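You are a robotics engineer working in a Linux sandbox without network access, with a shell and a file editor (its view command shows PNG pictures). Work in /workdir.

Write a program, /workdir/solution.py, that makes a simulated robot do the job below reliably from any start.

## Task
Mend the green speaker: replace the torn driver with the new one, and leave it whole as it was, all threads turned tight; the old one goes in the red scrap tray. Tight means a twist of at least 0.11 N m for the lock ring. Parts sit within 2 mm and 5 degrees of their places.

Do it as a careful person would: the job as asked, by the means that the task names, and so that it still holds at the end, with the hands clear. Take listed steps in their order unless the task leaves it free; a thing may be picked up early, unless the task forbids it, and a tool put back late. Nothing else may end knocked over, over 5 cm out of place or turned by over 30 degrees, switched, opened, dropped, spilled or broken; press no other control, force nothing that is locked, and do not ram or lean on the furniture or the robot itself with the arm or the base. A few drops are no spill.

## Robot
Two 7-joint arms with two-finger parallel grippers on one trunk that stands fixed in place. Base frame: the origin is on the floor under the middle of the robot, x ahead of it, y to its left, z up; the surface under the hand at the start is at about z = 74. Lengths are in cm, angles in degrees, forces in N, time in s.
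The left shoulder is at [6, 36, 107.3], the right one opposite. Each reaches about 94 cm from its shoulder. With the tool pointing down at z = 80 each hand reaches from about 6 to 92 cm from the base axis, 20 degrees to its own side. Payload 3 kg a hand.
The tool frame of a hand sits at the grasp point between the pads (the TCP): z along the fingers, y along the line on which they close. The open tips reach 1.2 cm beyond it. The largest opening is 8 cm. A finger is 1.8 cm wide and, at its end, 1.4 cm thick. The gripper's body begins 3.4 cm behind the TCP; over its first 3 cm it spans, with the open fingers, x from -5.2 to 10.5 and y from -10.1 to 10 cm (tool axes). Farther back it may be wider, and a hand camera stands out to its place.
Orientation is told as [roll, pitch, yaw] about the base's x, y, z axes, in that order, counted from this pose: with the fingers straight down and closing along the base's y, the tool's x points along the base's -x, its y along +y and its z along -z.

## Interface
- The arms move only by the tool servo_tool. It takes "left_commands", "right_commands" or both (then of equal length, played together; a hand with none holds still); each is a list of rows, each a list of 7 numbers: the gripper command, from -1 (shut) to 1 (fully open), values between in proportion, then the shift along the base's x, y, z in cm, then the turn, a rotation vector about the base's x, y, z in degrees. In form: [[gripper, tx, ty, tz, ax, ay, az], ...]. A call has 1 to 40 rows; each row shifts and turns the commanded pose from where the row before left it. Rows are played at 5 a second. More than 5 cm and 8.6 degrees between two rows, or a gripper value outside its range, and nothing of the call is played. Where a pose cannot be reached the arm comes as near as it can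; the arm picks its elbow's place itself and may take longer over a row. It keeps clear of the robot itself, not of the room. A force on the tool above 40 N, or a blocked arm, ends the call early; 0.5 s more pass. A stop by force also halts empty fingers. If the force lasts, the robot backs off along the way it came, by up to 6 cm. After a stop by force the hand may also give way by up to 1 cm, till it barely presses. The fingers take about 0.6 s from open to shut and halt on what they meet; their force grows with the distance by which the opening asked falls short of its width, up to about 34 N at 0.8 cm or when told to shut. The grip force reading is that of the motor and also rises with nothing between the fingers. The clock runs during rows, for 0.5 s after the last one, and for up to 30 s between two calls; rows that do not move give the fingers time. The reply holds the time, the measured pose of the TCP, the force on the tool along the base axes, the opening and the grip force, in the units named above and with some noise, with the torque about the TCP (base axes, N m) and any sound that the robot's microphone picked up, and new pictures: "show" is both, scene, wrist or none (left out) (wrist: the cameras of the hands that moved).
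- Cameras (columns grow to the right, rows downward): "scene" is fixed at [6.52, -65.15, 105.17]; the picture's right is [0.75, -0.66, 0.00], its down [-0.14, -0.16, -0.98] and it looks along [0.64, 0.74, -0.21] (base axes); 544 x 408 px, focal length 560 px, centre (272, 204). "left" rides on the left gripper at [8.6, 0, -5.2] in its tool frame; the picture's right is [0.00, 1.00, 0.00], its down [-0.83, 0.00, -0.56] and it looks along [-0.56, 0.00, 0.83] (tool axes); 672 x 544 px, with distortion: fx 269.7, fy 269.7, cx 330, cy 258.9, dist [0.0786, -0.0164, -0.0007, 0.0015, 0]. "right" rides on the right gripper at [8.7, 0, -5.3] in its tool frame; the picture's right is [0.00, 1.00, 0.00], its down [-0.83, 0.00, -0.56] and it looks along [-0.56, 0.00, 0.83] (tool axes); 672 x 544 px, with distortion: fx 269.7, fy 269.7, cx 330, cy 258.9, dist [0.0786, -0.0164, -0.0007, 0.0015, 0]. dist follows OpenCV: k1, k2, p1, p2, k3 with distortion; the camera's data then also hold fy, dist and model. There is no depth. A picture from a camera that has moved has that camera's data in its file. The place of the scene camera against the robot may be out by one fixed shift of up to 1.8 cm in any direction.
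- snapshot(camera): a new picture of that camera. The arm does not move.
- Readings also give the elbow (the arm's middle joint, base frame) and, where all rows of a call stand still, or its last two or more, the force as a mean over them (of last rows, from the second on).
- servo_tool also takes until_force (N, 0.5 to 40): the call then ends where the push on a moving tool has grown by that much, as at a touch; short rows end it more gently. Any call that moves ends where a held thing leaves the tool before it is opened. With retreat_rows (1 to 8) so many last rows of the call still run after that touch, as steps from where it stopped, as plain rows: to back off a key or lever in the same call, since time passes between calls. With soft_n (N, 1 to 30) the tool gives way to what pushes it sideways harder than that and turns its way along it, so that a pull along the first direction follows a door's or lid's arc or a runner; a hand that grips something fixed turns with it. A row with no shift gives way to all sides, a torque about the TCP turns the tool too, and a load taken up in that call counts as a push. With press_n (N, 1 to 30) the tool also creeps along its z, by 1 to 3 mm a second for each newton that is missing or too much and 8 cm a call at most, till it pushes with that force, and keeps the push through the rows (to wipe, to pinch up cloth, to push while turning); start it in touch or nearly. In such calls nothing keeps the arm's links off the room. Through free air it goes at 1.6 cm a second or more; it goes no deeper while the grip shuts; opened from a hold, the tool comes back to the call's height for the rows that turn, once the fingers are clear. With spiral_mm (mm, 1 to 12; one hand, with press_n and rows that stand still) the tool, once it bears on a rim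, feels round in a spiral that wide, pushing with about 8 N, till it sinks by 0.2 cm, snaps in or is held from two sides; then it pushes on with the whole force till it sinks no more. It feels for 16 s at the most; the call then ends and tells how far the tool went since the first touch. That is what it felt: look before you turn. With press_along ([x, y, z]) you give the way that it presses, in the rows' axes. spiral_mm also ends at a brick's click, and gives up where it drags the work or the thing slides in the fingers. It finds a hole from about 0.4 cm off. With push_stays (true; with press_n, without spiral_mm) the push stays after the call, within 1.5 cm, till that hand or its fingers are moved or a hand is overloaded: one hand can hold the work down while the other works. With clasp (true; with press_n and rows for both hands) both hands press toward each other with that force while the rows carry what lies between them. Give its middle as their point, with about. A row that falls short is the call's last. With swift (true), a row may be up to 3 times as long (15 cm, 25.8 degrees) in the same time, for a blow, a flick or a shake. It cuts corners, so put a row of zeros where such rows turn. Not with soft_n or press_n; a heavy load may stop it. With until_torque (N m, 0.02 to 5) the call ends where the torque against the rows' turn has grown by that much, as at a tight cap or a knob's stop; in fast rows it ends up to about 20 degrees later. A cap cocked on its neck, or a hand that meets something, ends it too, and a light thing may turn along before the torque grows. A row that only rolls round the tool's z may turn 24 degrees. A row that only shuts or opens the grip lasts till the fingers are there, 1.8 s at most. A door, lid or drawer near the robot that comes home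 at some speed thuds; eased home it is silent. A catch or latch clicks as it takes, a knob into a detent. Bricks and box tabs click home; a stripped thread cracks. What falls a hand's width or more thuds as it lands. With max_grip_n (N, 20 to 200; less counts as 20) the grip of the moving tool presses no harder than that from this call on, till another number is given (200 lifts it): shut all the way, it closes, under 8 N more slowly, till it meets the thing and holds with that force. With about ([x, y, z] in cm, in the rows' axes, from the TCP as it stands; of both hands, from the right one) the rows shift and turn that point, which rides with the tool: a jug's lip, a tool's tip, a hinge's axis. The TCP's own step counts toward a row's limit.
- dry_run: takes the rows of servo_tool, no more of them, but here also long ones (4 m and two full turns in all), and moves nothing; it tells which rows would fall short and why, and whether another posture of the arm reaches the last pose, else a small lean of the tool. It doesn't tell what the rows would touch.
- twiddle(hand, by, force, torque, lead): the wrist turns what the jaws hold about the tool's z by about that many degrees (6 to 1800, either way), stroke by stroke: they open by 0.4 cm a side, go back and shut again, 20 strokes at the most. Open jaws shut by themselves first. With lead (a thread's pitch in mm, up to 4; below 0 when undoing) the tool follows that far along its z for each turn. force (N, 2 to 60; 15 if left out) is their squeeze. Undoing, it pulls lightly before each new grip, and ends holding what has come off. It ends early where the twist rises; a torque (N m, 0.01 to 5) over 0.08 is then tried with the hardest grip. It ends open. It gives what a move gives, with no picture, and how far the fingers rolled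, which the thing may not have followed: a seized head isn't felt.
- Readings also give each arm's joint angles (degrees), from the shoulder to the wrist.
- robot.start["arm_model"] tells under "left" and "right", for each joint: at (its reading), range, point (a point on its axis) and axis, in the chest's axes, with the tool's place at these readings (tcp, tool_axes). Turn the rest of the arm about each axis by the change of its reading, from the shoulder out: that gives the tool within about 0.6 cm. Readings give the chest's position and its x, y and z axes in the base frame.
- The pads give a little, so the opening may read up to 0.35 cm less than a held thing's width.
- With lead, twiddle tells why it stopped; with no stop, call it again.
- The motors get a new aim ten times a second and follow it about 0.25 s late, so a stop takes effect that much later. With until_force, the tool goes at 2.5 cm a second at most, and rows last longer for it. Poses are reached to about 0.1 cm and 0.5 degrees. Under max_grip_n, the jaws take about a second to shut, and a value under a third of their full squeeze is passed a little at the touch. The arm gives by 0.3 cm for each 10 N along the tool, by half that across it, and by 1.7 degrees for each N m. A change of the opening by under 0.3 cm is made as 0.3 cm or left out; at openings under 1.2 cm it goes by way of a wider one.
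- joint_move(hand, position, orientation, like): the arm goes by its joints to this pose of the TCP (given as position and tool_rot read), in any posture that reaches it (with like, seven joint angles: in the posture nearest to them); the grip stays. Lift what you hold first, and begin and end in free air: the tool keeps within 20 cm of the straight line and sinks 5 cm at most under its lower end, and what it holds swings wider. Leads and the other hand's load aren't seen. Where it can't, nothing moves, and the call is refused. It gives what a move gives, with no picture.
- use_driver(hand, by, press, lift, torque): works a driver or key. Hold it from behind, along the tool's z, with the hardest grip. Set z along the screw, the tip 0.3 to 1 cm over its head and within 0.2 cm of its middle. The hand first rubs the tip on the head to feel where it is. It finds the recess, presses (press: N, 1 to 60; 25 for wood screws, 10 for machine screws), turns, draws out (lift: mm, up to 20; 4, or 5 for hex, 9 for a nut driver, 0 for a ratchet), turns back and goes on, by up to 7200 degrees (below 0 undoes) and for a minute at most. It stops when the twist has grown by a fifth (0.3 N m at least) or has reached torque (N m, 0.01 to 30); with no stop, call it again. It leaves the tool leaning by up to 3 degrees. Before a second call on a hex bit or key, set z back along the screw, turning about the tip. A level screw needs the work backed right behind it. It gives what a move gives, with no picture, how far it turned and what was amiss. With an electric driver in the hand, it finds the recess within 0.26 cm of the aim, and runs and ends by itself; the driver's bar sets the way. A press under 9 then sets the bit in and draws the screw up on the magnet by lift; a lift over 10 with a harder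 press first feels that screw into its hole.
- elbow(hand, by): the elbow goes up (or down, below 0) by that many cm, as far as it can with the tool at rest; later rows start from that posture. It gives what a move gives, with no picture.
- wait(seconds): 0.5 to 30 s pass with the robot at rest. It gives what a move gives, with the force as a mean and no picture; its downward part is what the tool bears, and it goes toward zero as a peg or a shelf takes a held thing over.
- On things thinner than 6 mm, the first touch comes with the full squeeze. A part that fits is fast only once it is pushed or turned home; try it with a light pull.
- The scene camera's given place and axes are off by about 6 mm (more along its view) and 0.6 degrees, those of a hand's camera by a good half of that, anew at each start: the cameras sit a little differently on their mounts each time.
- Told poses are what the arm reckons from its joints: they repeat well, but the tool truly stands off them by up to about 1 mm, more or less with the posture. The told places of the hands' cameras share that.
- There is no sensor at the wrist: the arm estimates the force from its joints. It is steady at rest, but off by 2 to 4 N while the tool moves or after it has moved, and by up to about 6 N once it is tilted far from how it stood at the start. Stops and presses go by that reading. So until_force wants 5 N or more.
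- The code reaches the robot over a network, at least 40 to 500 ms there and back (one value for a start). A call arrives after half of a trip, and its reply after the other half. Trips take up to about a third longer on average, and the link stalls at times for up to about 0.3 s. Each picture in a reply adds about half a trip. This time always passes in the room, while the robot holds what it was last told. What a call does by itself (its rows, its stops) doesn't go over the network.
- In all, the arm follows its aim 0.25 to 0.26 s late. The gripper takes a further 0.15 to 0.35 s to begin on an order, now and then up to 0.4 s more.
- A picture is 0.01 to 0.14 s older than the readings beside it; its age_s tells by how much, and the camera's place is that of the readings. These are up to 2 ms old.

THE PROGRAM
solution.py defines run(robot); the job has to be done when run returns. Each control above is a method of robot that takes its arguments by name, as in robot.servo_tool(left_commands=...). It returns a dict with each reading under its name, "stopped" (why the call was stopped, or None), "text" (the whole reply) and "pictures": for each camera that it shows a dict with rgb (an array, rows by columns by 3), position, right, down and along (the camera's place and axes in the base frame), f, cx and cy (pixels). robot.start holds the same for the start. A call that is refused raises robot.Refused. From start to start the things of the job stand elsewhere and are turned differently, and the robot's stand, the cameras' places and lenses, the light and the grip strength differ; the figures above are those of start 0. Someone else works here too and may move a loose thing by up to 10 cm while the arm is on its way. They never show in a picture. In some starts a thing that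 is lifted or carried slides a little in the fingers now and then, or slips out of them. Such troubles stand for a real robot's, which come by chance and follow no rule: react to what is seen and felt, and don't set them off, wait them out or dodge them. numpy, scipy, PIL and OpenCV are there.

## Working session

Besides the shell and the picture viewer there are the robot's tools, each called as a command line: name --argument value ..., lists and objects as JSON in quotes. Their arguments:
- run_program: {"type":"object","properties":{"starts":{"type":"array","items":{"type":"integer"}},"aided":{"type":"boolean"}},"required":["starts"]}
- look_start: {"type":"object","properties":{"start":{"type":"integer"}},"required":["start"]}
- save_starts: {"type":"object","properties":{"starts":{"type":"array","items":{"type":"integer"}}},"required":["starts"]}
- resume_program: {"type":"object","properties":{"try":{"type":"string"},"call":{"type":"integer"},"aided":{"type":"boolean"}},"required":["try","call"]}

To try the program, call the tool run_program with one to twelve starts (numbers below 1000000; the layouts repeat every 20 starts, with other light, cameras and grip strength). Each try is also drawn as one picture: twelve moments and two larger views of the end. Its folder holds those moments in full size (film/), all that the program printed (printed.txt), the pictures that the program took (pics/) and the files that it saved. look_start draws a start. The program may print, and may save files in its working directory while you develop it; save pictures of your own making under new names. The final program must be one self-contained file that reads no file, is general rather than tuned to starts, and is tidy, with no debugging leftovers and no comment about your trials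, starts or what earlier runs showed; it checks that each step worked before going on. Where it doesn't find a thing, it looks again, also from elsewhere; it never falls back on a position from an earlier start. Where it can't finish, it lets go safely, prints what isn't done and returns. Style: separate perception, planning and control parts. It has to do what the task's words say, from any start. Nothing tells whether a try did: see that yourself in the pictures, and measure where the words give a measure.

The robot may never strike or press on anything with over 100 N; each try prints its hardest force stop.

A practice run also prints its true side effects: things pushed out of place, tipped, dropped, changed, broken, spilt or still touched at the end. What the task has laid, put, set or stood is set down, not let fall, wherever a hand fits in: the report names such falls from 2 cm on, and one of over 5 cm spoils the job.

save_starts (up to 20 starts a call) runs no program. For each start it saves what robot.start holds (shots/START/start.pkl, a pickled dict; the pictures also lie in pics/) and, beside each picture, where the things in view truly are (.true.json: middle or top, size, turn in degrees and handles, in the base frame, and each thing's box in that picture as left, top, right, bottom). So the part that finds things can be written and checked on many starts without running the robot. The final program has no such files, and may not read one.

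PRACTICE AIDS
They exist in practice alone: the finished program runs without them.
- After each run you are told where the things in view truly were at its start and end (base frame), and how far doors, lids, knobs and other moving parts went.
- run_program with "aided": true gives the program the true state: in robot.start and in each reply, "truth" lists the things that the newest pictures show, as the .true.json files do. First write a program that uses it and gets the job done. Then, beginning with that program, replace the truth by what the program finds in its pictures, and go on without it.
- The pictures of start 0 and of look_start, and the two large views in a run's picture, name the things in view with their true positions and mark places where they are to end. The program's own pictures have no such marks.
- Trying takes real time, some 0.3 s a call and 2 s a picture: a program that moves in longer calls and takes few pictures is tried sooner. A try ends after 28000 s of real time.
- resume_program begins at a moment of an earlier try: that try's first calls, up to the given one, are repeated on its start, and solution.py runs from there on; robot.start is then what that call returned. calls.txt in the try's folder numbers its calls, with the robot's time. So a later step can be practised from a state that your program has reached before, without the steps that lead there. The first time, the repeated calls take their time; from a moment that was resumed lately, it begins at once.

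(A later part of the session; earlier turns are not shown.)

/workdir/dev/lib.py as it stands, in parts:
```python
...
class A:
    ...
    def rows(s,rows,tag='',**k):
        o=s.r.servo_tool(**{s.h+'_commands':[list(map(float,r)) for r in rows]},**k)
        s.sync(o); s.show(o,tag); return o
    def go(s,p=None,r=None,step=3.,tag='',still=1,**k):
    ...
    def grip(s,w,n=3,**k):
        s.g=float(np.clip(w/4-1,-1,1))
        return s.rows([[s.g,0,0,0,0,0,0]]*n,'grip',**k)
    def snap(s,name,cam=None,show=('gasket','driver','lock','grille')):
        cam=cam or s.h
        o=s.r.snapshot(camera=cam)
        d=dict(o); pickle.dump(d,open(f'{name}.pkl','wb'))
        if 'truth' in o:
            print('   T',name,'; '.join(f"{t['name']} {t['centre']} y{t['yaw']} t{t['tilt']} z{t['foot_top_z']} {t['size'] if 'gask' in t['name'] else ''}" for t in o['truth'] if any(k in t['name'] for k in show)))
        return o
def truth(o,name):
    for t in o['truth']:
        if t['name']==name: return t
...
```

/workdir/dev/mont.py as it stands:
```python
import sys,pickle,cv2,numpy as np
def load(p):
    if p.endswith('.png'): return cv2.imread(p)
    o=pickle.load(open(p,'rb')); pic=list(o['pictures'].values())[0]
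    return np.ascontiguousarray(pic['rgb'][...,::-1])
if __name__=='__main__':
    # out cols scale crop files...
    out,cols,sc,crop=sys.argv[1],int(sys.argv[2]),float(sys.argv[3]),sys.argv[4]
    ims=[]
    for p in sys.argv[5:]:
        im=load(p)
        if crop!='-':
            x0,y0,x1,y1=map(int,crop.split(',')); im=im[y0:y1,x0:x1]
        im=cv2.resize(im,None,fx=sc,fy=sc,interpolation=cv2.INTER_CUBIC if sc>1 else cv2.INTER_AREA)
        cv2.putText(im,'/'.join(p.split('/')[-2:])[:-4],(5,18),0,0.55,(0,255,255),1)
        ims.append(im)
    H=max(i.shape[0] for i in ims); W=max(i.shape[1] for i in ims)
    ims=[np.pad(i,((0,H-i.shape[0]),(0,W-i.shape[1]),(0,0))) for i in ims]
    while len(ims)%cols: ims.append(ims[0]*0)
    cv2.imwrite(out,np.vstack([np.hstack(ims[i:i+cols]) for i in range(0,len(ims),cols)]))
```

View /workdir/view/a.png

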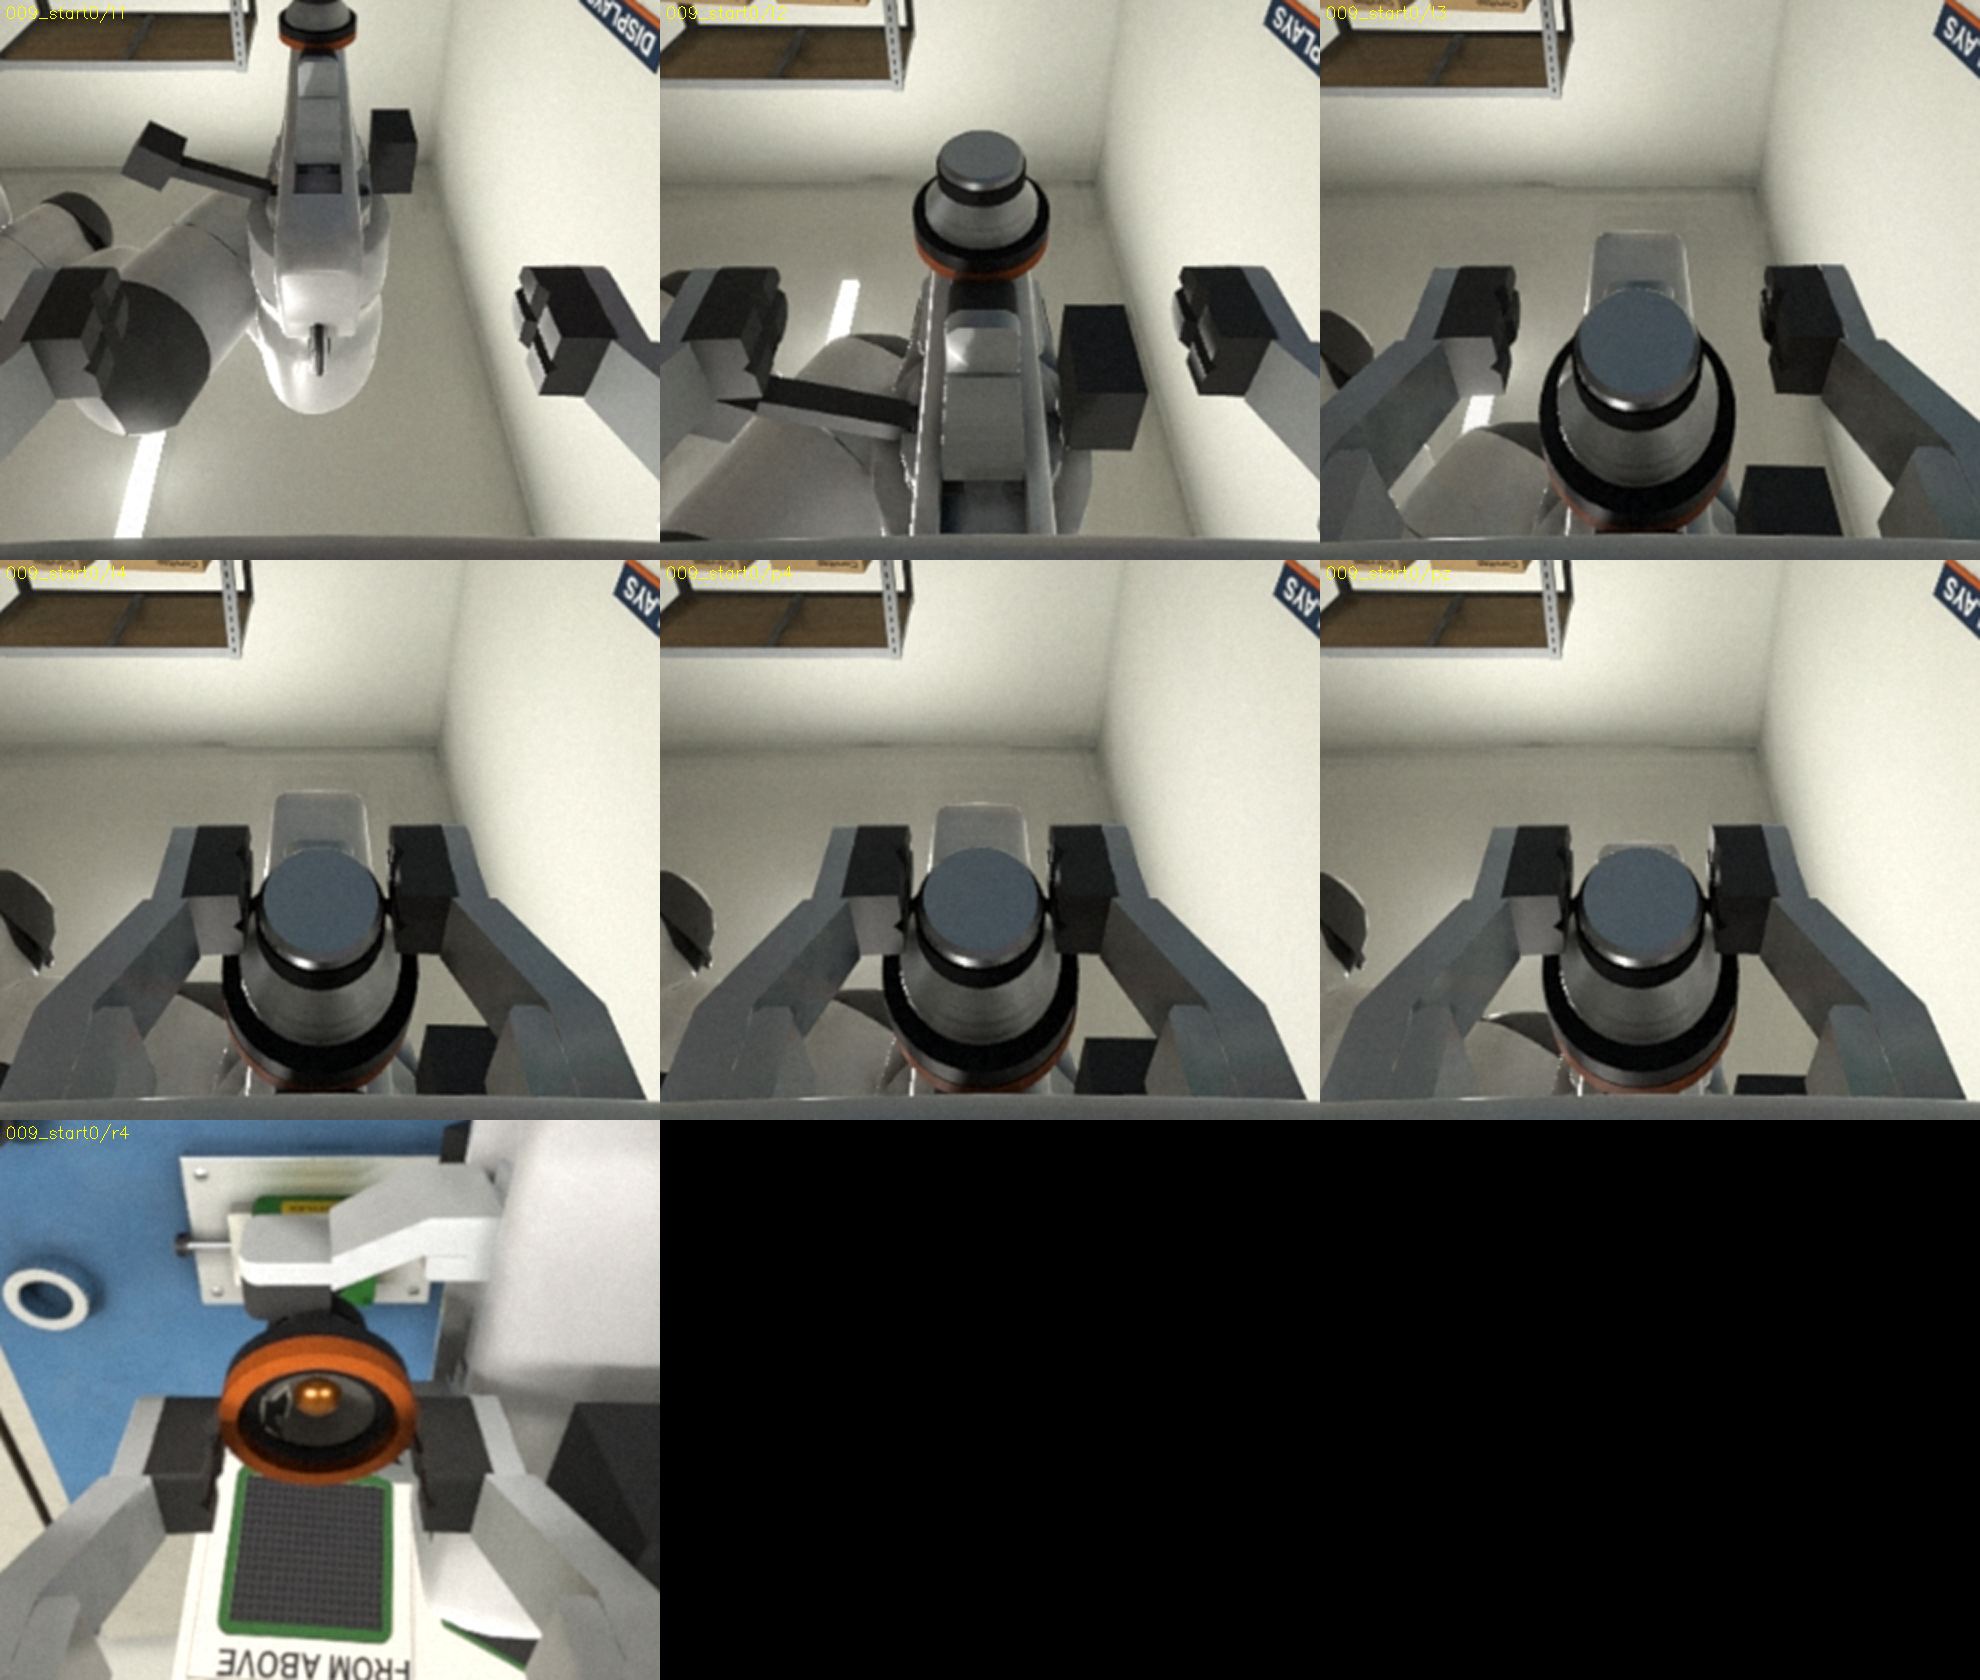

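View /workdir/view/b.png

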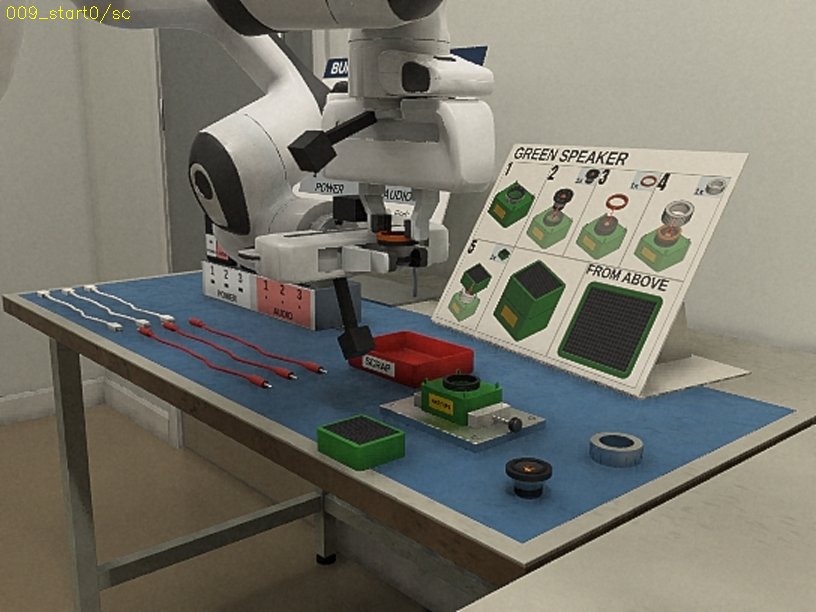

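```bash
cd /workdir; R=runs/009_start0; sed -n '84,93p' $R/calls.txt; python3 dev/mont.py view/a.png 2 8 400,320,520,425 $R/{l1,l2}.pkl runs/002_start0/{r88,r84}.pkl; cat > dev/e6.py <<'EOF'
def run(robot):
    a=A(robot,'right'); l=A(robot,'left'); l.g=-1
    S=('gasket','torn')
    p0=a.p.copy()
    for k,(dz,w) in enumerate([(-0.1,3.0),(-0.2,3.0),(-0.35,3.0)]):
        a.grip(4.4)
        a.go(p0+[0,0,dz],step=0.3); 
        a.grip(w); l.snap(f'l{k}',show=S)
        for i in range(12):
            o=a.rows([[a.g,0,0,0.1,0,0,0]]+[[a.g,0,0,0,0,0,0]]*2); print('        LF',o['left_force'],o['left_position'])
            if i%2: a.snap(f'p{k}_{i}',show=S)
            if o['right_gripper_force']<3: break
        else: break
EOF
cat dev/lib.py dev/e6.py > solution.py
```

```text
84 182.9 s servo_tool
85 183.1 s snapshot
86 185.8 s servo_tool
87 186.0 s snapshot
88 186.3 s snapshot
89 186.6 s snapshot
90 188.2 s servo_tool
91 188.5 s snapshot
92 190.1 s servo_tool
93 190.3 s snapshot
```

View /workdir/view/a.png

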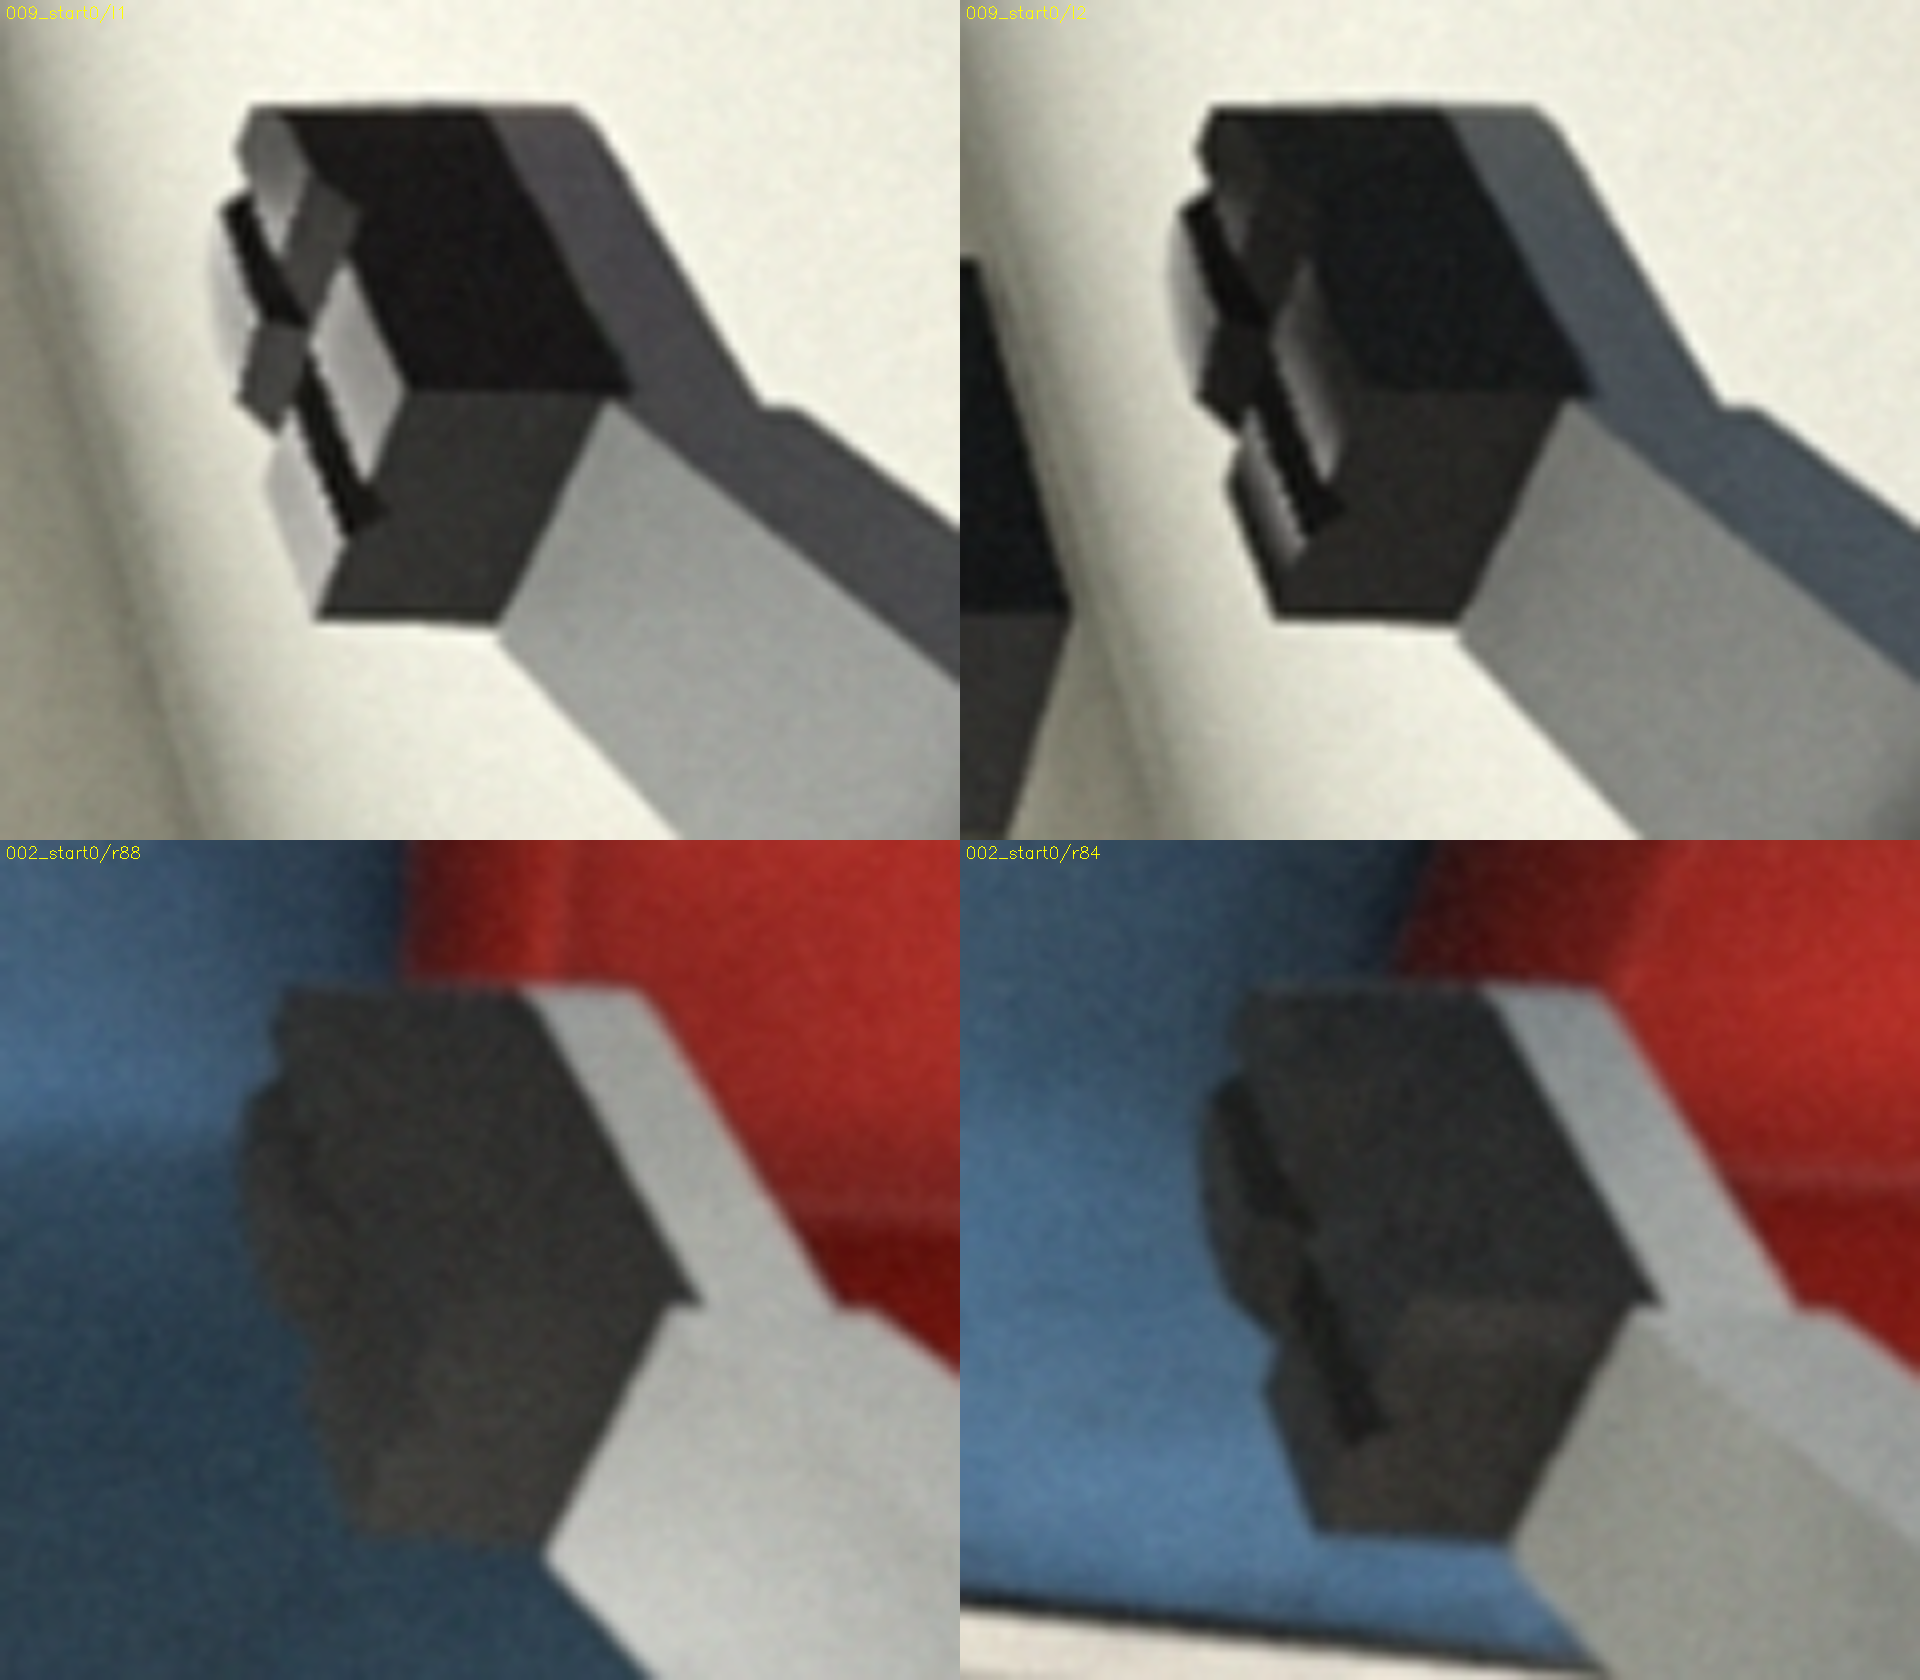

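resume_program --try "009_start0" --call 89 --aided true

```text
start 0: the program ran to its end; ended at 211 s after 21 calls; force stops 0; side effects: mend torn is still touched; mend gasket is still touched; picture: runs/010_start0/film.png
truly, at the start (base frame, cm): new driver middle [56.7, -23.8, 75.3], turned 48.0 degrees; green grille middle [64.5, -8.0, 79.0], turned -90.0 degrees; scrap top [72.5, 9.0, 74.4], turned -90.0 degrees; red plug middle [63.0, 15.6, 74.5], turned -180.0 degrees; red scrap tray middle [72.5, 9.0, 75.5], turned -90.0 degrees; red plug middle [59.0, 16.0, 74.5], turned -180.0 degrees; red plug middle [55.0, 15.2, 74.5], turned -180.0 degrees; red audio lead middle [63.0, 31.0, 74.2]; red audio lead middle [59.0, 31.4, 74.2]; red audio lead middle [55.0, 30.6, 74.2]; leaflet middle [96.9, 3.0, 87.3], turned -100.0 degrees; red plug middle [63.0, 46.4, 74.5], turned 0.0 degrees; red plug middle [59.0, 46.8, 74.5], turned 0.0 degrees; red plug middle [55.0, 46.0, 74.5], turned 0.0 degrees
truly, at the end (base frame, cm): new driver middle [56.7, -23.8, 75.3], turned 48.0 degrees; orange gasket middle [55.8, -7.8, 94.0], turned -97.0 degrees; lock ring middle [68.6, -24.0, 74.8], turned 89.0 degrees; green grille middle [51.6, -8.0, 75.1], turned -90.0 degrees; torn driver middle [56.1, -7.9, 92.5], turned -91.0 degrees; red plug middle [55.0, 15.2, 74.5], turned -180.0 degrees; red scrap tray middle [72.5, 9.0, 75.5], turned -90.0 degrees; red plug middle [59.0, 16.0, 74.5], turned -180.0 degrees; red plug middle [63.0, 15.6, 74.5], turned -180.0 degrees; red audio lead middle [55.0, 30.6, 74.2]; leaflet middle [96.9, 3.0, 87.3], turned -100.0 degrees; red audio lead middle [59.0, 31.4, 74.2]; red audio lead middle [63.0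, 31.0, 74.2]
04, -7.92, 94.97] r [0.4, 0.1, -0.1] F [-0.4, 1.3, -1.5] M [-0.15, 0.0, 0.06] w 3.69 26.7
        LF [0.6, 2.1, 1.9] [56.06, -8.22, 91.69]
 t 194.5 p [56.01, -7.95, 95.01] r [0.4, 0.1, -0.1] F [-0.3, 0.5, -3.3] M [-0.02, -0.12, -0.06] w 3.69 27.1
        LF [0.0, 1.6, 2.6] [56.07, -8.23, 91.75]
   T p0_1 orange gasket [56.1, -7.9, 93.9] y-89.0 t1 z[93.6, 94.1] [3.8, 3.8, 0.4]; torn driver [56.1, -7.9, 92.6] y-90.0 t1 z[91.2, 93.9] 
 t 196.0 p [56.04, -7.93, 95.23] r [0.4, 0.0, -0.1] F [-0.4, 0.4, -0.1] M [0.04, -0.3, -0.01] w 2.93 1.3
      ['stopped in row 3 (right hand): the held thing left the tool; the commanded pose is now the measured one']
        LF [0.0, 0.6, 1.5] [56.05, -8.24, 91.7]
grip t 197.7 p [56.04, -7.97, 95.22] r [0.5, 0.1, -0.1] F [0.0, -2.6, -0.9] M [0.12, -0.21, -0.05] w 4.37 0.0
go t 199.1 p [56.04, -7.99, 94.94] r [0.8, 0.0, -0.1] F [-0.5, -2.7, 4.4] M [0.25, -0.19, 0.04] w 4.37 0.1
grip t 200.6 p [56.04, -7.96, 94.83] r [0.4, -0.1, -0.1] F [1.2, -0.4, 2.9] M [0.13, 0.07, -0.06] w 3.0 0.6
   T l1 orange gasket [56.0, -7.9, 94.0] y-92.0 t2 z[93.7, 94.3] [3.8, 3.8, 0.4]; torn driver [56.0, -7.9, 92.5] y-91.0 t3 z[91.1, 93.9] 
 t 202.2 p [56.04, -7.97, 94.84] r [0.4, -0.1, -0.1] F [1.2, -0.2, 1.5] M [0.1, 0.08, -0.05] w 2.96 0.6
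        LF [0.6, 0.4, 2.0] [56.03, -8.25, 91.68]
grip t 203.7 p [56.08, -8.08, 94.82] r [0.5, -0.1, -0.2] F [1.4, -2.4, -0.6] M [0.25, 0.21, -0.09] w 4.33 0.1
go t 204.8 p [56.04, -7.99, 94.69] r [0.7, -0.1, -0.3] F [0.4, -4.1, 1.9] M [0.49, 0.07, -0.07] w 4.33 0.0
grip t 206.5 p [56.0, -7.92, 94.79] r [0.5, 0.1, -0.3] F [0.1, -1.9, 1.0] M [0.27, -0.03, 0.01] w 3.69 26.8
   T l2 orange gasket [56.0, -7.9, 93.8] y-92.0 t2 z[93.6, 94.1] [3.8, 3.8, 0.4]; torn driver [56.0, -7.9, 92.5] y-91.0 t3 z[91.0, 93.9] 
 t 208.1 p [56.01, -7.94, 94.84] r [0.5, 0.1, -0.3] F [0.1, -1.5, -0.8] M [0.26, 0.04, -0.04] w 3.69 27.2
        LF [-0.1, 2.0, 1.6] [56.05, -8.23, 91.69]
 t 209.4 p [56.0, -7.93, 94.82] r [0.5, 0.2, -0.3] F [0.3, -1.3, -1.1] M [0.25, 0.08, -0.04] w 3.69 26.7
        LF [-0.2, 1.9, 1.6] [56.05, -8.22, 91.67]
   T p2_1 orange gasket [56.0, -7.9, 93.9] y-92.0 t2 z[93.6, 94.2] [3.8, 3.8, 0.4]; torn driver [56.0, -7.9, 92.5] y-91.0 t3 z[91.1, 93.9] 
 t 211.2 p [55.93, -7.87, 94.93] r [0.4, 0.2, -0.3] F [-0.2, -0.4, -0.4] M [0.16, 0.08, 0.0] w 2.93 1.9
      ['stopped in row 3 (right hand): the held thing left the tool; the commanded pose is now the measured one']
        LF [0.1, 1.6, 1.6] [56.06, -8.21, 91.68]
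```

```bash
cd /workdir; R=runs/010_start0; cat $R/printed.txt | cut -c1-170; tail -1 $R/calls.txt
```

```text
grip t 188.7 p [56.04, -8.08, 94.95] r [0.4, 0.1, -0.1] F [-0.8, -1.1, -1.2] M [-0.02, -0.03, 0.07] w 4.33 0.1
go t 189.8 p [56.05, -8.04, 94.94] r [0.4, 0.1, -0.1] F [-0.8, -1.5, -1.2] M [-0.03, -0.02, 0.08] w 4.33 0.0
grip t 191.5 p [56.05, -7.91, 94.93] r [0.4, 0.1, -0.1] F [-1.3, 0.9, -0.6] M [-0.12, -0.04, 0.05] w 3.69 26.3
   T l0 orange gasket [56.1, -7.9, 93.8] y-89.0 t1 z[93.5, 94.0] [3.8, 3.8, 0.4]; torn driver [56.1, -7.9, 92.5] y-90.0 t1 z[91.1, 93.9] 
 t 193.2 p [56.04, -7.92, 94.97] r [0.4, 0.1, -0.1] F [-0.4, 1.3, -1.5] M [-0.15, 0.0, 0.06] w 3.69 26.7
        LF [0.6, 2.1, 1.9] [56.06, -8.22, 91.69]
 t 194.5 p [56.01, -7.95, 95.01] r [0.4, 0.1, -0.1] F [-0.3, 0.5, -3.3] M [-0.02, -0.12, -0.06] w 3.69 27.1
        LF [0.0, 1.6, 2.6] [56.07, -8.23, 91.75]
   T p0_1 orange gasket [56.1, -7.9, 93.9] y-89.0 t1 z[93.6, 94.1] [3.8, 3.8, 0.4]; torn driver [56.1, -7.9, 92.6] y-90.0 t1 z[91.2, 93.9] 
 t 196.0 p [56.04, -7.93, 95.23] r [0.4, 0.0, -0.1] F [-0.4, 0.4, -0.1] M [0.04, -0.3, -0.01] w 2.93 1.3
      ['stopped in row 3 (right hand): the held thing left the tool; the commanded pose is now the measured one']
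        LF [0.0, 0.6, 1.5] [56.05, -8.24, 91.7]
grip t 197.7 p [56.04, -7.97, 95.22] r [0.5, 0.1, -0.1] F [0.0, -2.6, -0.9] M [0.12, -0.21, -0.05] w 4.37 0.0
go t 199.1 p [56.04, -7.99, 94.94] r [0.8, 0.0, -0.1] F [-0.5, -2.7, 4.4] M [0.25, -0.19, 0.04] w 4.37 0.1
grip t 200.6 p [56.04, -7.96, 94.83] r [0.4, -0.1, -0.1] F [1.2, -0.4, 2.9] M [0.13, 0.07, -0.06] w 3.0 0.6
   T l1 orange gasket [56.0, -7.9, 94.0] y-92.0 t2 z[93.7, 94.3] [3.8, 3.8, 0.4]; torn driver [56.0, -7.9, 92.5] y-91.0 t3 z[91.1, 93.9] 
 t 202.2 p [56.04, -7.97, 94.84] r [0.4, -0.1, -0.1] F [1.2, -0.2, 1.5] M [0.1, 0.08, -0.05] w 2.96 0.6
        LF [0.6, 0.4, 2.0] [56.03, -8.25, 91.68]
grip t 203.7 p [56.08, -8.08, 94.82] r [0.5, -0.1, -0.2] F [1.4, -2.4, -0.6] M [0.25, 0.21, -0.09] w 4.33 0.1
go t 204.8 p [56.04, -7.99, 94.69] r [0.7, -0.1, -0.3] F [0.4, -4.1, 1.9] M [0.49, 0.07, -0.07] w 4.33 0.0
grip t 206.5 p [56.0, -7.92, 94.79] r [0.5, 0.1, -0.3] F [0.1, -1.9, 1.0] M [0.27, -0.03, 0.01] w 3.69 26.8
   T l2 orange gasket [56.0, -7.9, 93.8] y-92.0 t2 z[93.6, 94.1] [3.8, 3.8, 0.4]; torn driver [56.0, -7.9, 92.5] y-91.0 t3 z[91.0, 93.9] 
 t 208.1 p [56.01, -7.94, 94.84] r [0.5, 0.1, -0.3] F [0.1, -1.5, -0.8] M [0.26, 0.04, -0.04] w 3.69 27.2
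        LF [-0.1, 2.0, 1.6] [56.05, -8.23, 91.69]
 t 209.4 p [56.0, -7.93, 94.82] r [0.5, 0.2, -0.3] F [0.3, -1.3, -1.1] M [0.25, 0.08, -0.04] w 3.69 26.7
        LF [-0.2, 1.9, 1.6] [56.05, -8.22, 91.67]
   T p2_1 orange gasket [56.0, -7.9, 93.9] y-92.0 t2 z[93.6, 94.2] [3.8, 3.8, 0.4]; torn driver [56.0, -7.9, 92.5] y-91.0 t3 z[91.1, 93.9] 
 t 211.2 p [55.93, -7.87, 94.93] r [0.4, 0.2, -0.3] F [-0.2, -0.4, -0.4] M [0.16, 0.08, 0.0] w 2.93 1.9
      ['stopped in row 3 (right hand): the held thing left the tool; the commanded pose is now the measured one']
        LF [0.1, 1.6, 1.6] [56.06, -8.21, 91.68]
110 211.2 s servo_tool
```

```bash
cd /workdir; R=runs/010_start0; ls $R/film; python3 dev/mont.py view/a.png 3 3 225,250,435,420 $R/{p0_1,p2_1}.pkl; python3 - <<'EOF'
import cv2,numpy as np
im=cv2.imread('/workdir/runs/010_start0/film.png'); a=cv2.imread('/workdir/view/a.png')
b=im[600:]; b=cv2.resize(b,None,fx=a.shape[1]/b.shape[1],fy=a.shape[1]/b.shape[1],interpolation=cv2.INTER_CUBIC)
cv2.imwrite('/workdir/view/a.png',np.vstack([a,b[:,:a.shape[1]]]))
EOF
```

```text
00_160s.png
01_170s.png
02_170s.png
03_179s.png
04_179s.png
05_187s.png
06_187s.png
07_198s.png
08_198s.png
09_209s.png
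10_209s.png
11_211s.png
```

View /workdir/view/a.png

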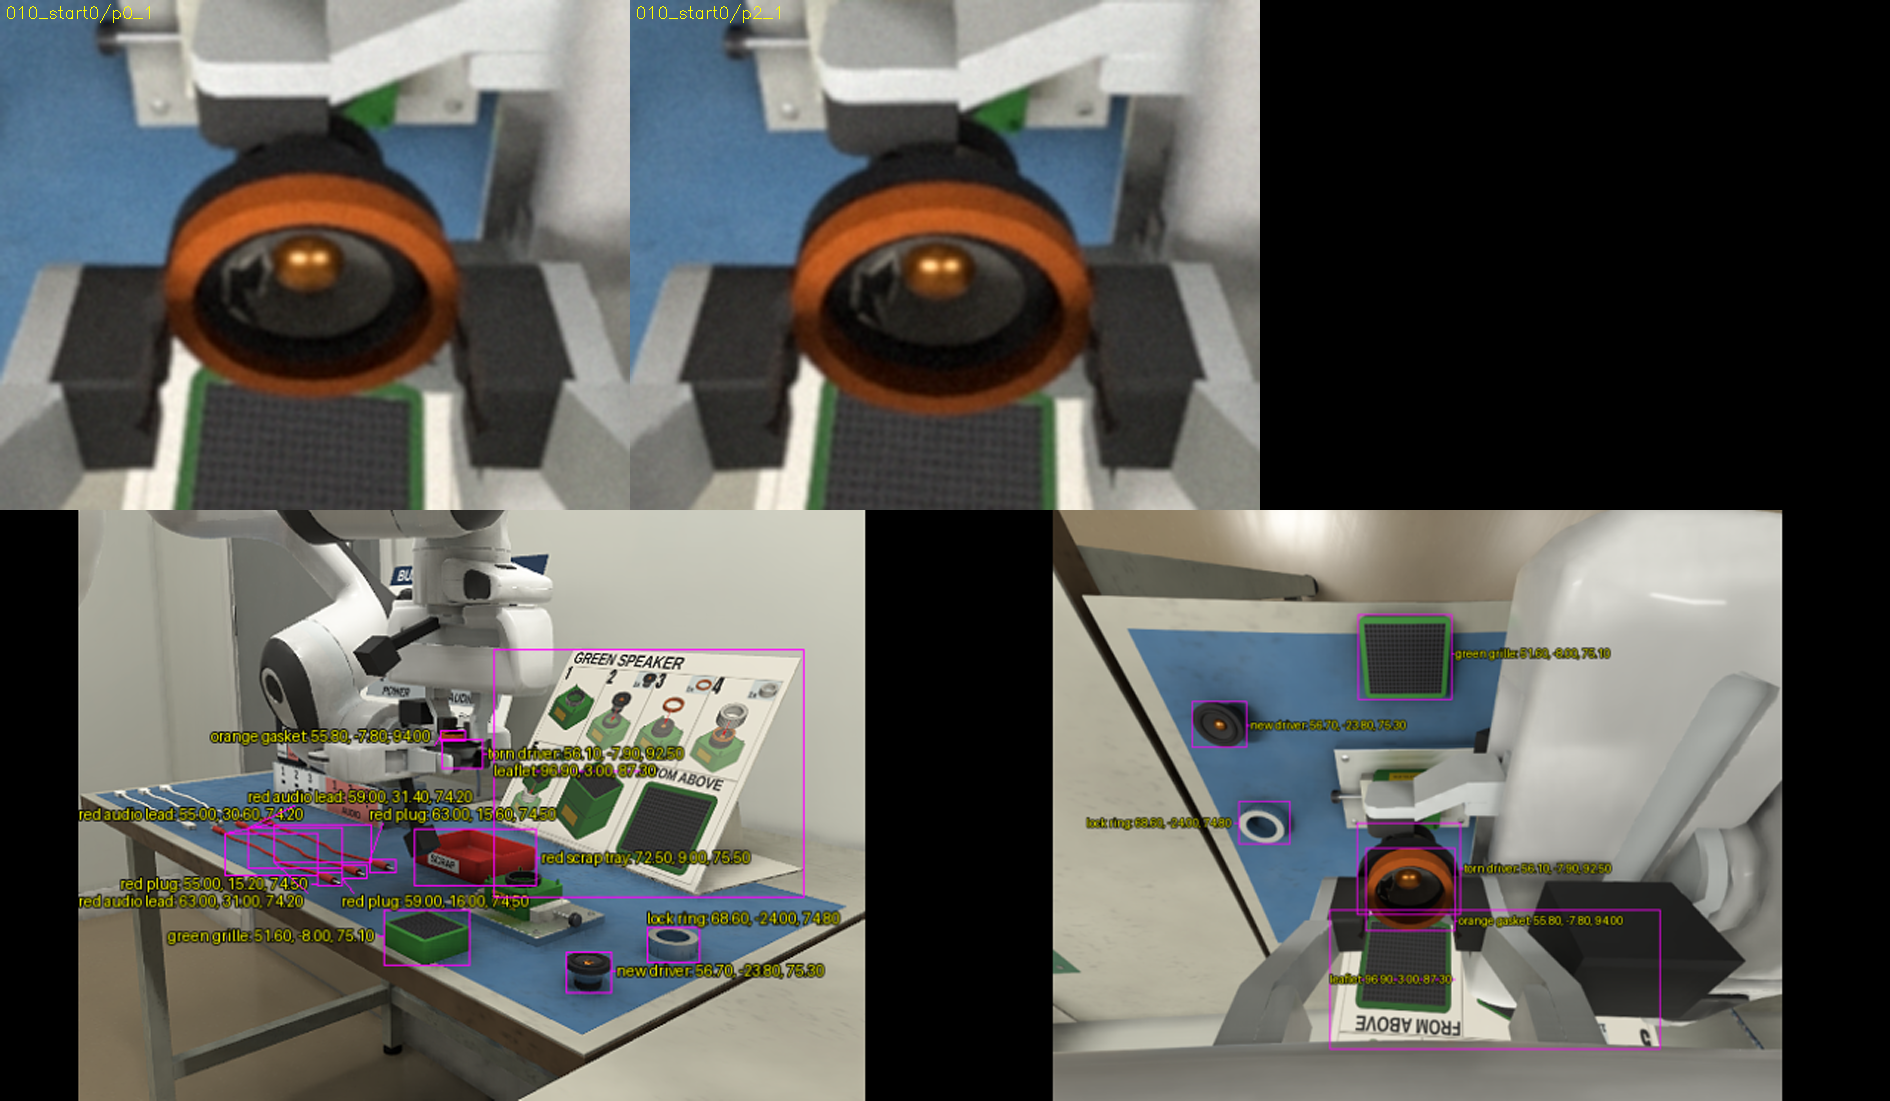

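```bash
cd /workdir; cat > dev/e4.py <<'EOF'
def run(robot):
    a=A(robot,'right'); a.g=5.5/4-1
    g=np.array([64.5,-8,79])
    S=('gasket','torn')
    for k,(w,h) in enumerate([(3.7,1.2),(3.6,1.2),(3.7,0.6)]):
        a.go([g[0],g[1],80.28],[0,0,0],step=0.5)
        a.grip(4.3)
        a.grip(w); a.snap(f'k{k}0',show=S)
        a.go(a.p+[0,0,h],step=0.3)
        for i in range(7):
            o=a.rows([[a.g,0,0.15,0,0,0,0]]+[[a.g,0,0,0,0,0,0]]*2); 
            if i>0: o=a.snap(f'k{k}{i+1}',show=S)
            if truth(o,'torn driver')['centre'][2]<78.05: break
        a.go(a.p+[0,0,1.5]);  a.snap(f'k{k}y',show=S)
        a.go([g[0],g[1],a.p[2]]); 
        a.go([g[0],g[1],80.28],step=0.3); a.grip(4.6); o=a.snap(f'k{k}z',show=S)
        if abs(truth(o,'orange gasket')['centre'][2]-79.2)>0.05: break
EOF
cat dev/lib.py dev/e4.py > solution.py
```

```text
(no output)
```

resume_program --try "005_start0" --call 71 --aided true

```text
start 0: the program ran to its end; ended at 185 s after 22 calls; force stops 0; side effects: none; picture: runs/011_start0/film.png
truly, at the start (base frame, cm): new driver middle [56.7, -23.8, 75.3], turned 48.0 degrees; green grille middle [64.5, -8.0, 79.0], turned -90.0 degrees; scrap top [72.5, 9.0, 74.4], turned -90.0 degrees; red plug middle [63.0, 15.6, 74.5], turned -180.0 degrees; red scrap tray middle [72.5, 9.0, 75.5], turned -90.0 degrees; red plug middle [59.0, 16.0, 74.5], turned -180.0 degrees; red plug middle [55.0, 15.2, 74.5], turned -180.0 degrees; red audio lead middle [63.0, 31.0, 74.2]; red audio lead middle [59.0, 31.4, 74.2]; red audio lead middle [55.0, 30.6, 74.2]; leaflet middle [96.9, 3.0, 87.3], turned -100.0 degrees; red plug middle [63.0, 46.4, 74.5], turned 0.0 degrees; red plug middle [59.0, 46.8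, 74.5], turned 0.0 degrees; red plug middle [55.0, 46.0, 74.5], turned 0.0 degrees
truly, at the end (base frame, cm): new driver middle [56.7, -23.8, 75.3], turned 48.0 degrees; orange gasket middle [64.1, -6.5, 79.0], turned -91.0 degrees; lock ring middle [68.6, -24.0, 74.8], turned 89.0 degrees; green grille middle [51.6, -8.0, 75.1], turned -90.0 degrees; torn driver middle [64.5, -8.0, 77.9], turned -91.0 degrees; scrap top [72.5, 9.0, 74.4], turned -90.0 degrees; red scrap tray middle [72.5, 9.0, 75.5], turned -90.0 degrees; red plug middle [63.0, 15.6, 74.5], turned -180.0 degrees; red plug middle [59.0, 16.0, 74.5], turned -180.0 degrees; red plug middle [55.0, 15.2, 74.5], turned -180.0 degrees; red audio lead middle [63.0, 31.0, 74.2]; red audio lead middle [59.0, 31.4, 74.2]; red audio lead middle [55.0, 30.6, 74.2]; leaflet middle [96.9, 3.0, 87.3], turned -100.0 degrees; red plug middle [63.0, 46.4, 74.5], turned 0.0 degrees; red plug middle [59.0, 46.8, 74.5], turned 0.0 degrees
.0
grip t 165.2 p [64.51, -7.97, 80.27] r [0.4, 0.1, 0.0] F [0.3, 0.5, 0.2] M [0.05, 0.35, -0.08] w 3.69 31.7
      ['stopped in row 3 (right hand): the held thing left the tool; the commanded pose is now the measured one']
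   T k00 orange gasket [64.5, -8.0, 79.2] y-90.0 t0 z[79.0, 79.4] [3.8, 3.8, 0.4]; torn driver [64.5, -8.0, 77.9] y-90.0 t0 z[76.6, 79.3] 
go t 167.4 p [64.5, -7.98, 81.45] r [0.4, 0.1, 0.0] F [-1.6, 1.8, -0.7] M [-0.06, 0.04, -0.1] w 3.69 31.8
 t 168.8 p [64.48, -7.84, 81.47] r [0.4, 0.1, 0.0] F [-1.4, 1.8, -1.3] M [0.02, -0.1, -0.17] w 3.69 32.2
 t 170.1 p [64.46, -7.73, 81.45] r [0.3, 0.1, 0.0] F [-1.3, 0.5, -0.7] M [0.08, -0.13, -0.16] w 3.69 31.8
   T k02 orange gasket [64.5, -7.7, 80.4] y-90.0 t0 z[80.2, 80.6] [3.8, 3.8, 0.4]; torn driver [64.5, -7.7, 79.1] y-90.0 t0 z[77.8, 80.4] 
 t 171.7 p [64.5, -7.71, 81.46] r [0.2, 0.1, -0.1] F [-1.4, -3.3, -1.2] M [0.11, -0.09, -0.15] w 3.69 32.4
   T k03 orange gasket [64.5, -7.7, 80.4] y-90.0 t0 z[80.2, 80.6] [3.8, 3.8, 0.4]; torn driver [64.5, -7.7, 79.1] y-90.0 t0 z[77.8, 80.5] 
 t 173.4 p [64.53, -7.6, 81.55] r [0.1, 0.1, -0.1] F [-2.1, -6.4, 0.4] M [0.12, -0.24, -0.14] w 3.69 31.9
   T k04 orange gasket [64.5, -7.6, 80.5] y-90.0 t0 z[80.3, 80.7] [3.8, 3.8, 0.4]; torn driver [64.5, -7.7, 79.2] y-90.0 t2 z[77.8, 80.5] 
 t 175.0 p [64.54, -7.58, 81.57] r [0.0, 0.1, -0.1] F [-3.1, -8.0, 1.7] M [0.09, -0.21, -0.15] w 3.69 31.8
   T k05 orange gasket [64.5, -7.6, 80.5] y-90.0 t0 z[80.3, 80.7] [3.8, 3.8, 0.4]; torn driver [64.5, -7.7, 79.2] y-90.0 t2 z[77.7, 80.6] 
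 t 177.1 p [64.48, -7.1, 81.47] r [0.4, 0.0, 0.1] F [0.3, 0.6, -0.6] M [0.04, 0.2, 0.13] w 3.76 0.0
   T k06 orange gasket [64.1, -6.6, 79.0] y-90.0 t34 z[77.6, 80.4] [3.8, 3.8, 0.4]; torn driver [64.5, -8.0, 77.9] y-91.0 t0 z[76.6, 79.2] 
go t 178.6 p [64.48, -7.13, 82.96] r [0.4, 0.0, 0.1] F [0.0, 1.4, 0.8] M [-0.14, 0.17, -0.13] w 3.76 0.0
   T k0y orange gasket [64.1, -6.5, 79.0] y-91.0 t33 z[77.6, 80.4] [3.8, 3.8, 0.4]; torn driver [64.5, -8.0, 77.9] y-91.0 t0 z[76.6, 79.2] 
go t 180.0 p [64.53, -7.96, 83.02] r [0.4, 0.0, 0.1] F [-0.9, 1.7, -0.2] M [-0.24, 0.18, -0.05] w 3.76 0.1
go t 182.9 p [64.48, -7.94, 80.32] r [0.4, 0.0, 0.1] F [0.4, 1.4, 0.6] M [-0.13, 0.15, -0.26] w 3.76 0.1
grip t 184.4 p [64.48, -7.95, 80.32] r [0.4, 0.0, 0.1] F [0.5, 1.4, 0.5] M [-0.12, 0.16, -0.26] w 4.64 0.1
   T k0z orange gasket [64.1, -6.5, 79.0] y-91.0 t33 z[77.6, 80.4] [3.8, 3.8, 0.4]; torn driver [64.5, -8.0, 77.9] y-91.0 t0 z[76.6, 79.2]
```

```bash
cd /workdir; R=runs/011_start0; cat $R/printed.txt | sed 's/\[3.8, 3.8, 0.4\]//; s/ M \[[^]]*\]//' | cut -c1-150; tail -1 $R/calls.txt; python3 dev/mont.py view/a.png 6 1.6 225,200,425,420 $R/k??.pkl
```

```text
go t 162.0 p [64.51, -7.98, 80.27] r [0.4, 0.1, 0.0] F [0.5, 0.4, 0.1] w 5.55 0.0
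grip t 163.7 p [64.5, -7.97, 80.27] r [0.4, 0.1, 0.0] F [0.3, 0.3, 0.1] w 4.33 0.0
grip t 165.2 p [64.51, -7.97, 80.27] r [0.4, 0.1, 0.0] F [0.3, 0.5, 0.2] w 3.69 31.7
      ['stopped in row 3 (right hand): the held thing left the tool; the commanded pose is now the measured one']
   T k00 orange gasket [64.5, -8.0, 79.2] y-90.0 t0 z[79.0, 79.4] ; torn driver [64.5, -8.0, 77.9] y-90.0 t0 z[76.6, 79.3] 
go t 167.4 p [64.5, -7.98, 81.45] r [0.4, 0.1, 0.0] F [-1.6, 1.8, -0.7] w 3.69 31.8
 t 168.8 p [64.48, -7.84, 81.47] r [0.4, 0.1, 0.0] F [-1.4, 1.8, -1.3] w 3.69 32.2
 t 170.1 p [64.46, -7.73, 81.45] r [0.3, 0.1, 0.0] F [-1.3, 0.5, -0.7] w 3.69 31.8
   T k02 orange gasket [64.5, -7.7, 80.4] y-90.0 t0 z[80.2, 80.6] ; torn driver [64.5, -7.7, 79.1] y-90.0 t0 z[77.8, 80.4] 
 t 171.7 p [64.5, -7.71, 81.46] r [0.2, 0.1, -0.1] F [-1.4, -3.3, -1.2] w 3.69 32.4
   T k03 orange gasket [64.5, -7.7, 80.4] y-90.0 t0 z[80.2, 80.6] ; torn driver [64.5, -7.7, 79.1] y-90.0 t0 z[77.8, 80.5] 
 t 173.4 p [64.53, -7.6, 81.55] r [0.1, 0.1, -0.1] F [-2.1, -6.4, 0.4] w 3.69 31.9
   T k04 orange gasket [64.5, -7.6, 80.5] y-90.0 t0 z[80.3, 80.7] ; torn driver [64.5, -7.7, 79.2] y-90.0 t2 z[77.8, 80.5] 
 t 175.0 p [64.54, -7.58, 81.57] r [0.0, 0.1, -0.1] F [-3.1, -8.0, 1.7] w 3.69 31.8
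   T k05 orange gasket [64.5, -7.6, 80.5] y-90.0 t0 z[80.3, 80.7] ; torn driver [64.5, -7.7, 79.2] y-90.0 t2 z[77.7, 80.6] 
 t 177.1 p [64.48, -7.1, 81.47] r [0.4, 0.0, 0.1] F [0.3, 0.6, -0.6] w 3.76 0.0
   T k06 orange gasket [64.1, -6.6, 79.0] y-90.0 t34 z[77.6, 80.4] ; torn driver [64.5, -8.0, 77.9] y-91.0 t0 z[76.6, 79.2] 
go t 178.6 p [64.48, -7.13, 82.96] r [0.4, 0.0, 0.1] F [0.0, 1.4, 0.8] w 3.76 0.0
   T k0y orange gasket [64.1, -6.5, 79.0] y-91.0 t33 z[77.6, 80.4] ; torn driver [64.5, -8.0, 77.9] y-91.0 t0 z[76.6, 79.2] 
go t 180.0 p [64.53, -7.96, 83.02] r [0.4, 0.0, 0.1] F [-0.9, 1.7, -0.2] w 3.76 0.1
go t 182.9 p [64.48, -7.94, 80.32] r [0.4, 0.0, 0.1] F [0.4, 1.4, 0.6] w 3.76 0.1
grip t 184.4 p [64.48, -7.95, 80.32] r [0.4, 0.0, 0.1] F [0.5, 1.4, 0.5] w 4.64 0.1
   T k0z orange gasket [64.1, -6.5, 79.0] y-91.0 t33 z[77.6, 80.4] ; torn driver [64.5, -8.0, 77.9] y-91.0 t0 z[76.6, 79.2] 
93 184.6 s snapshot
```

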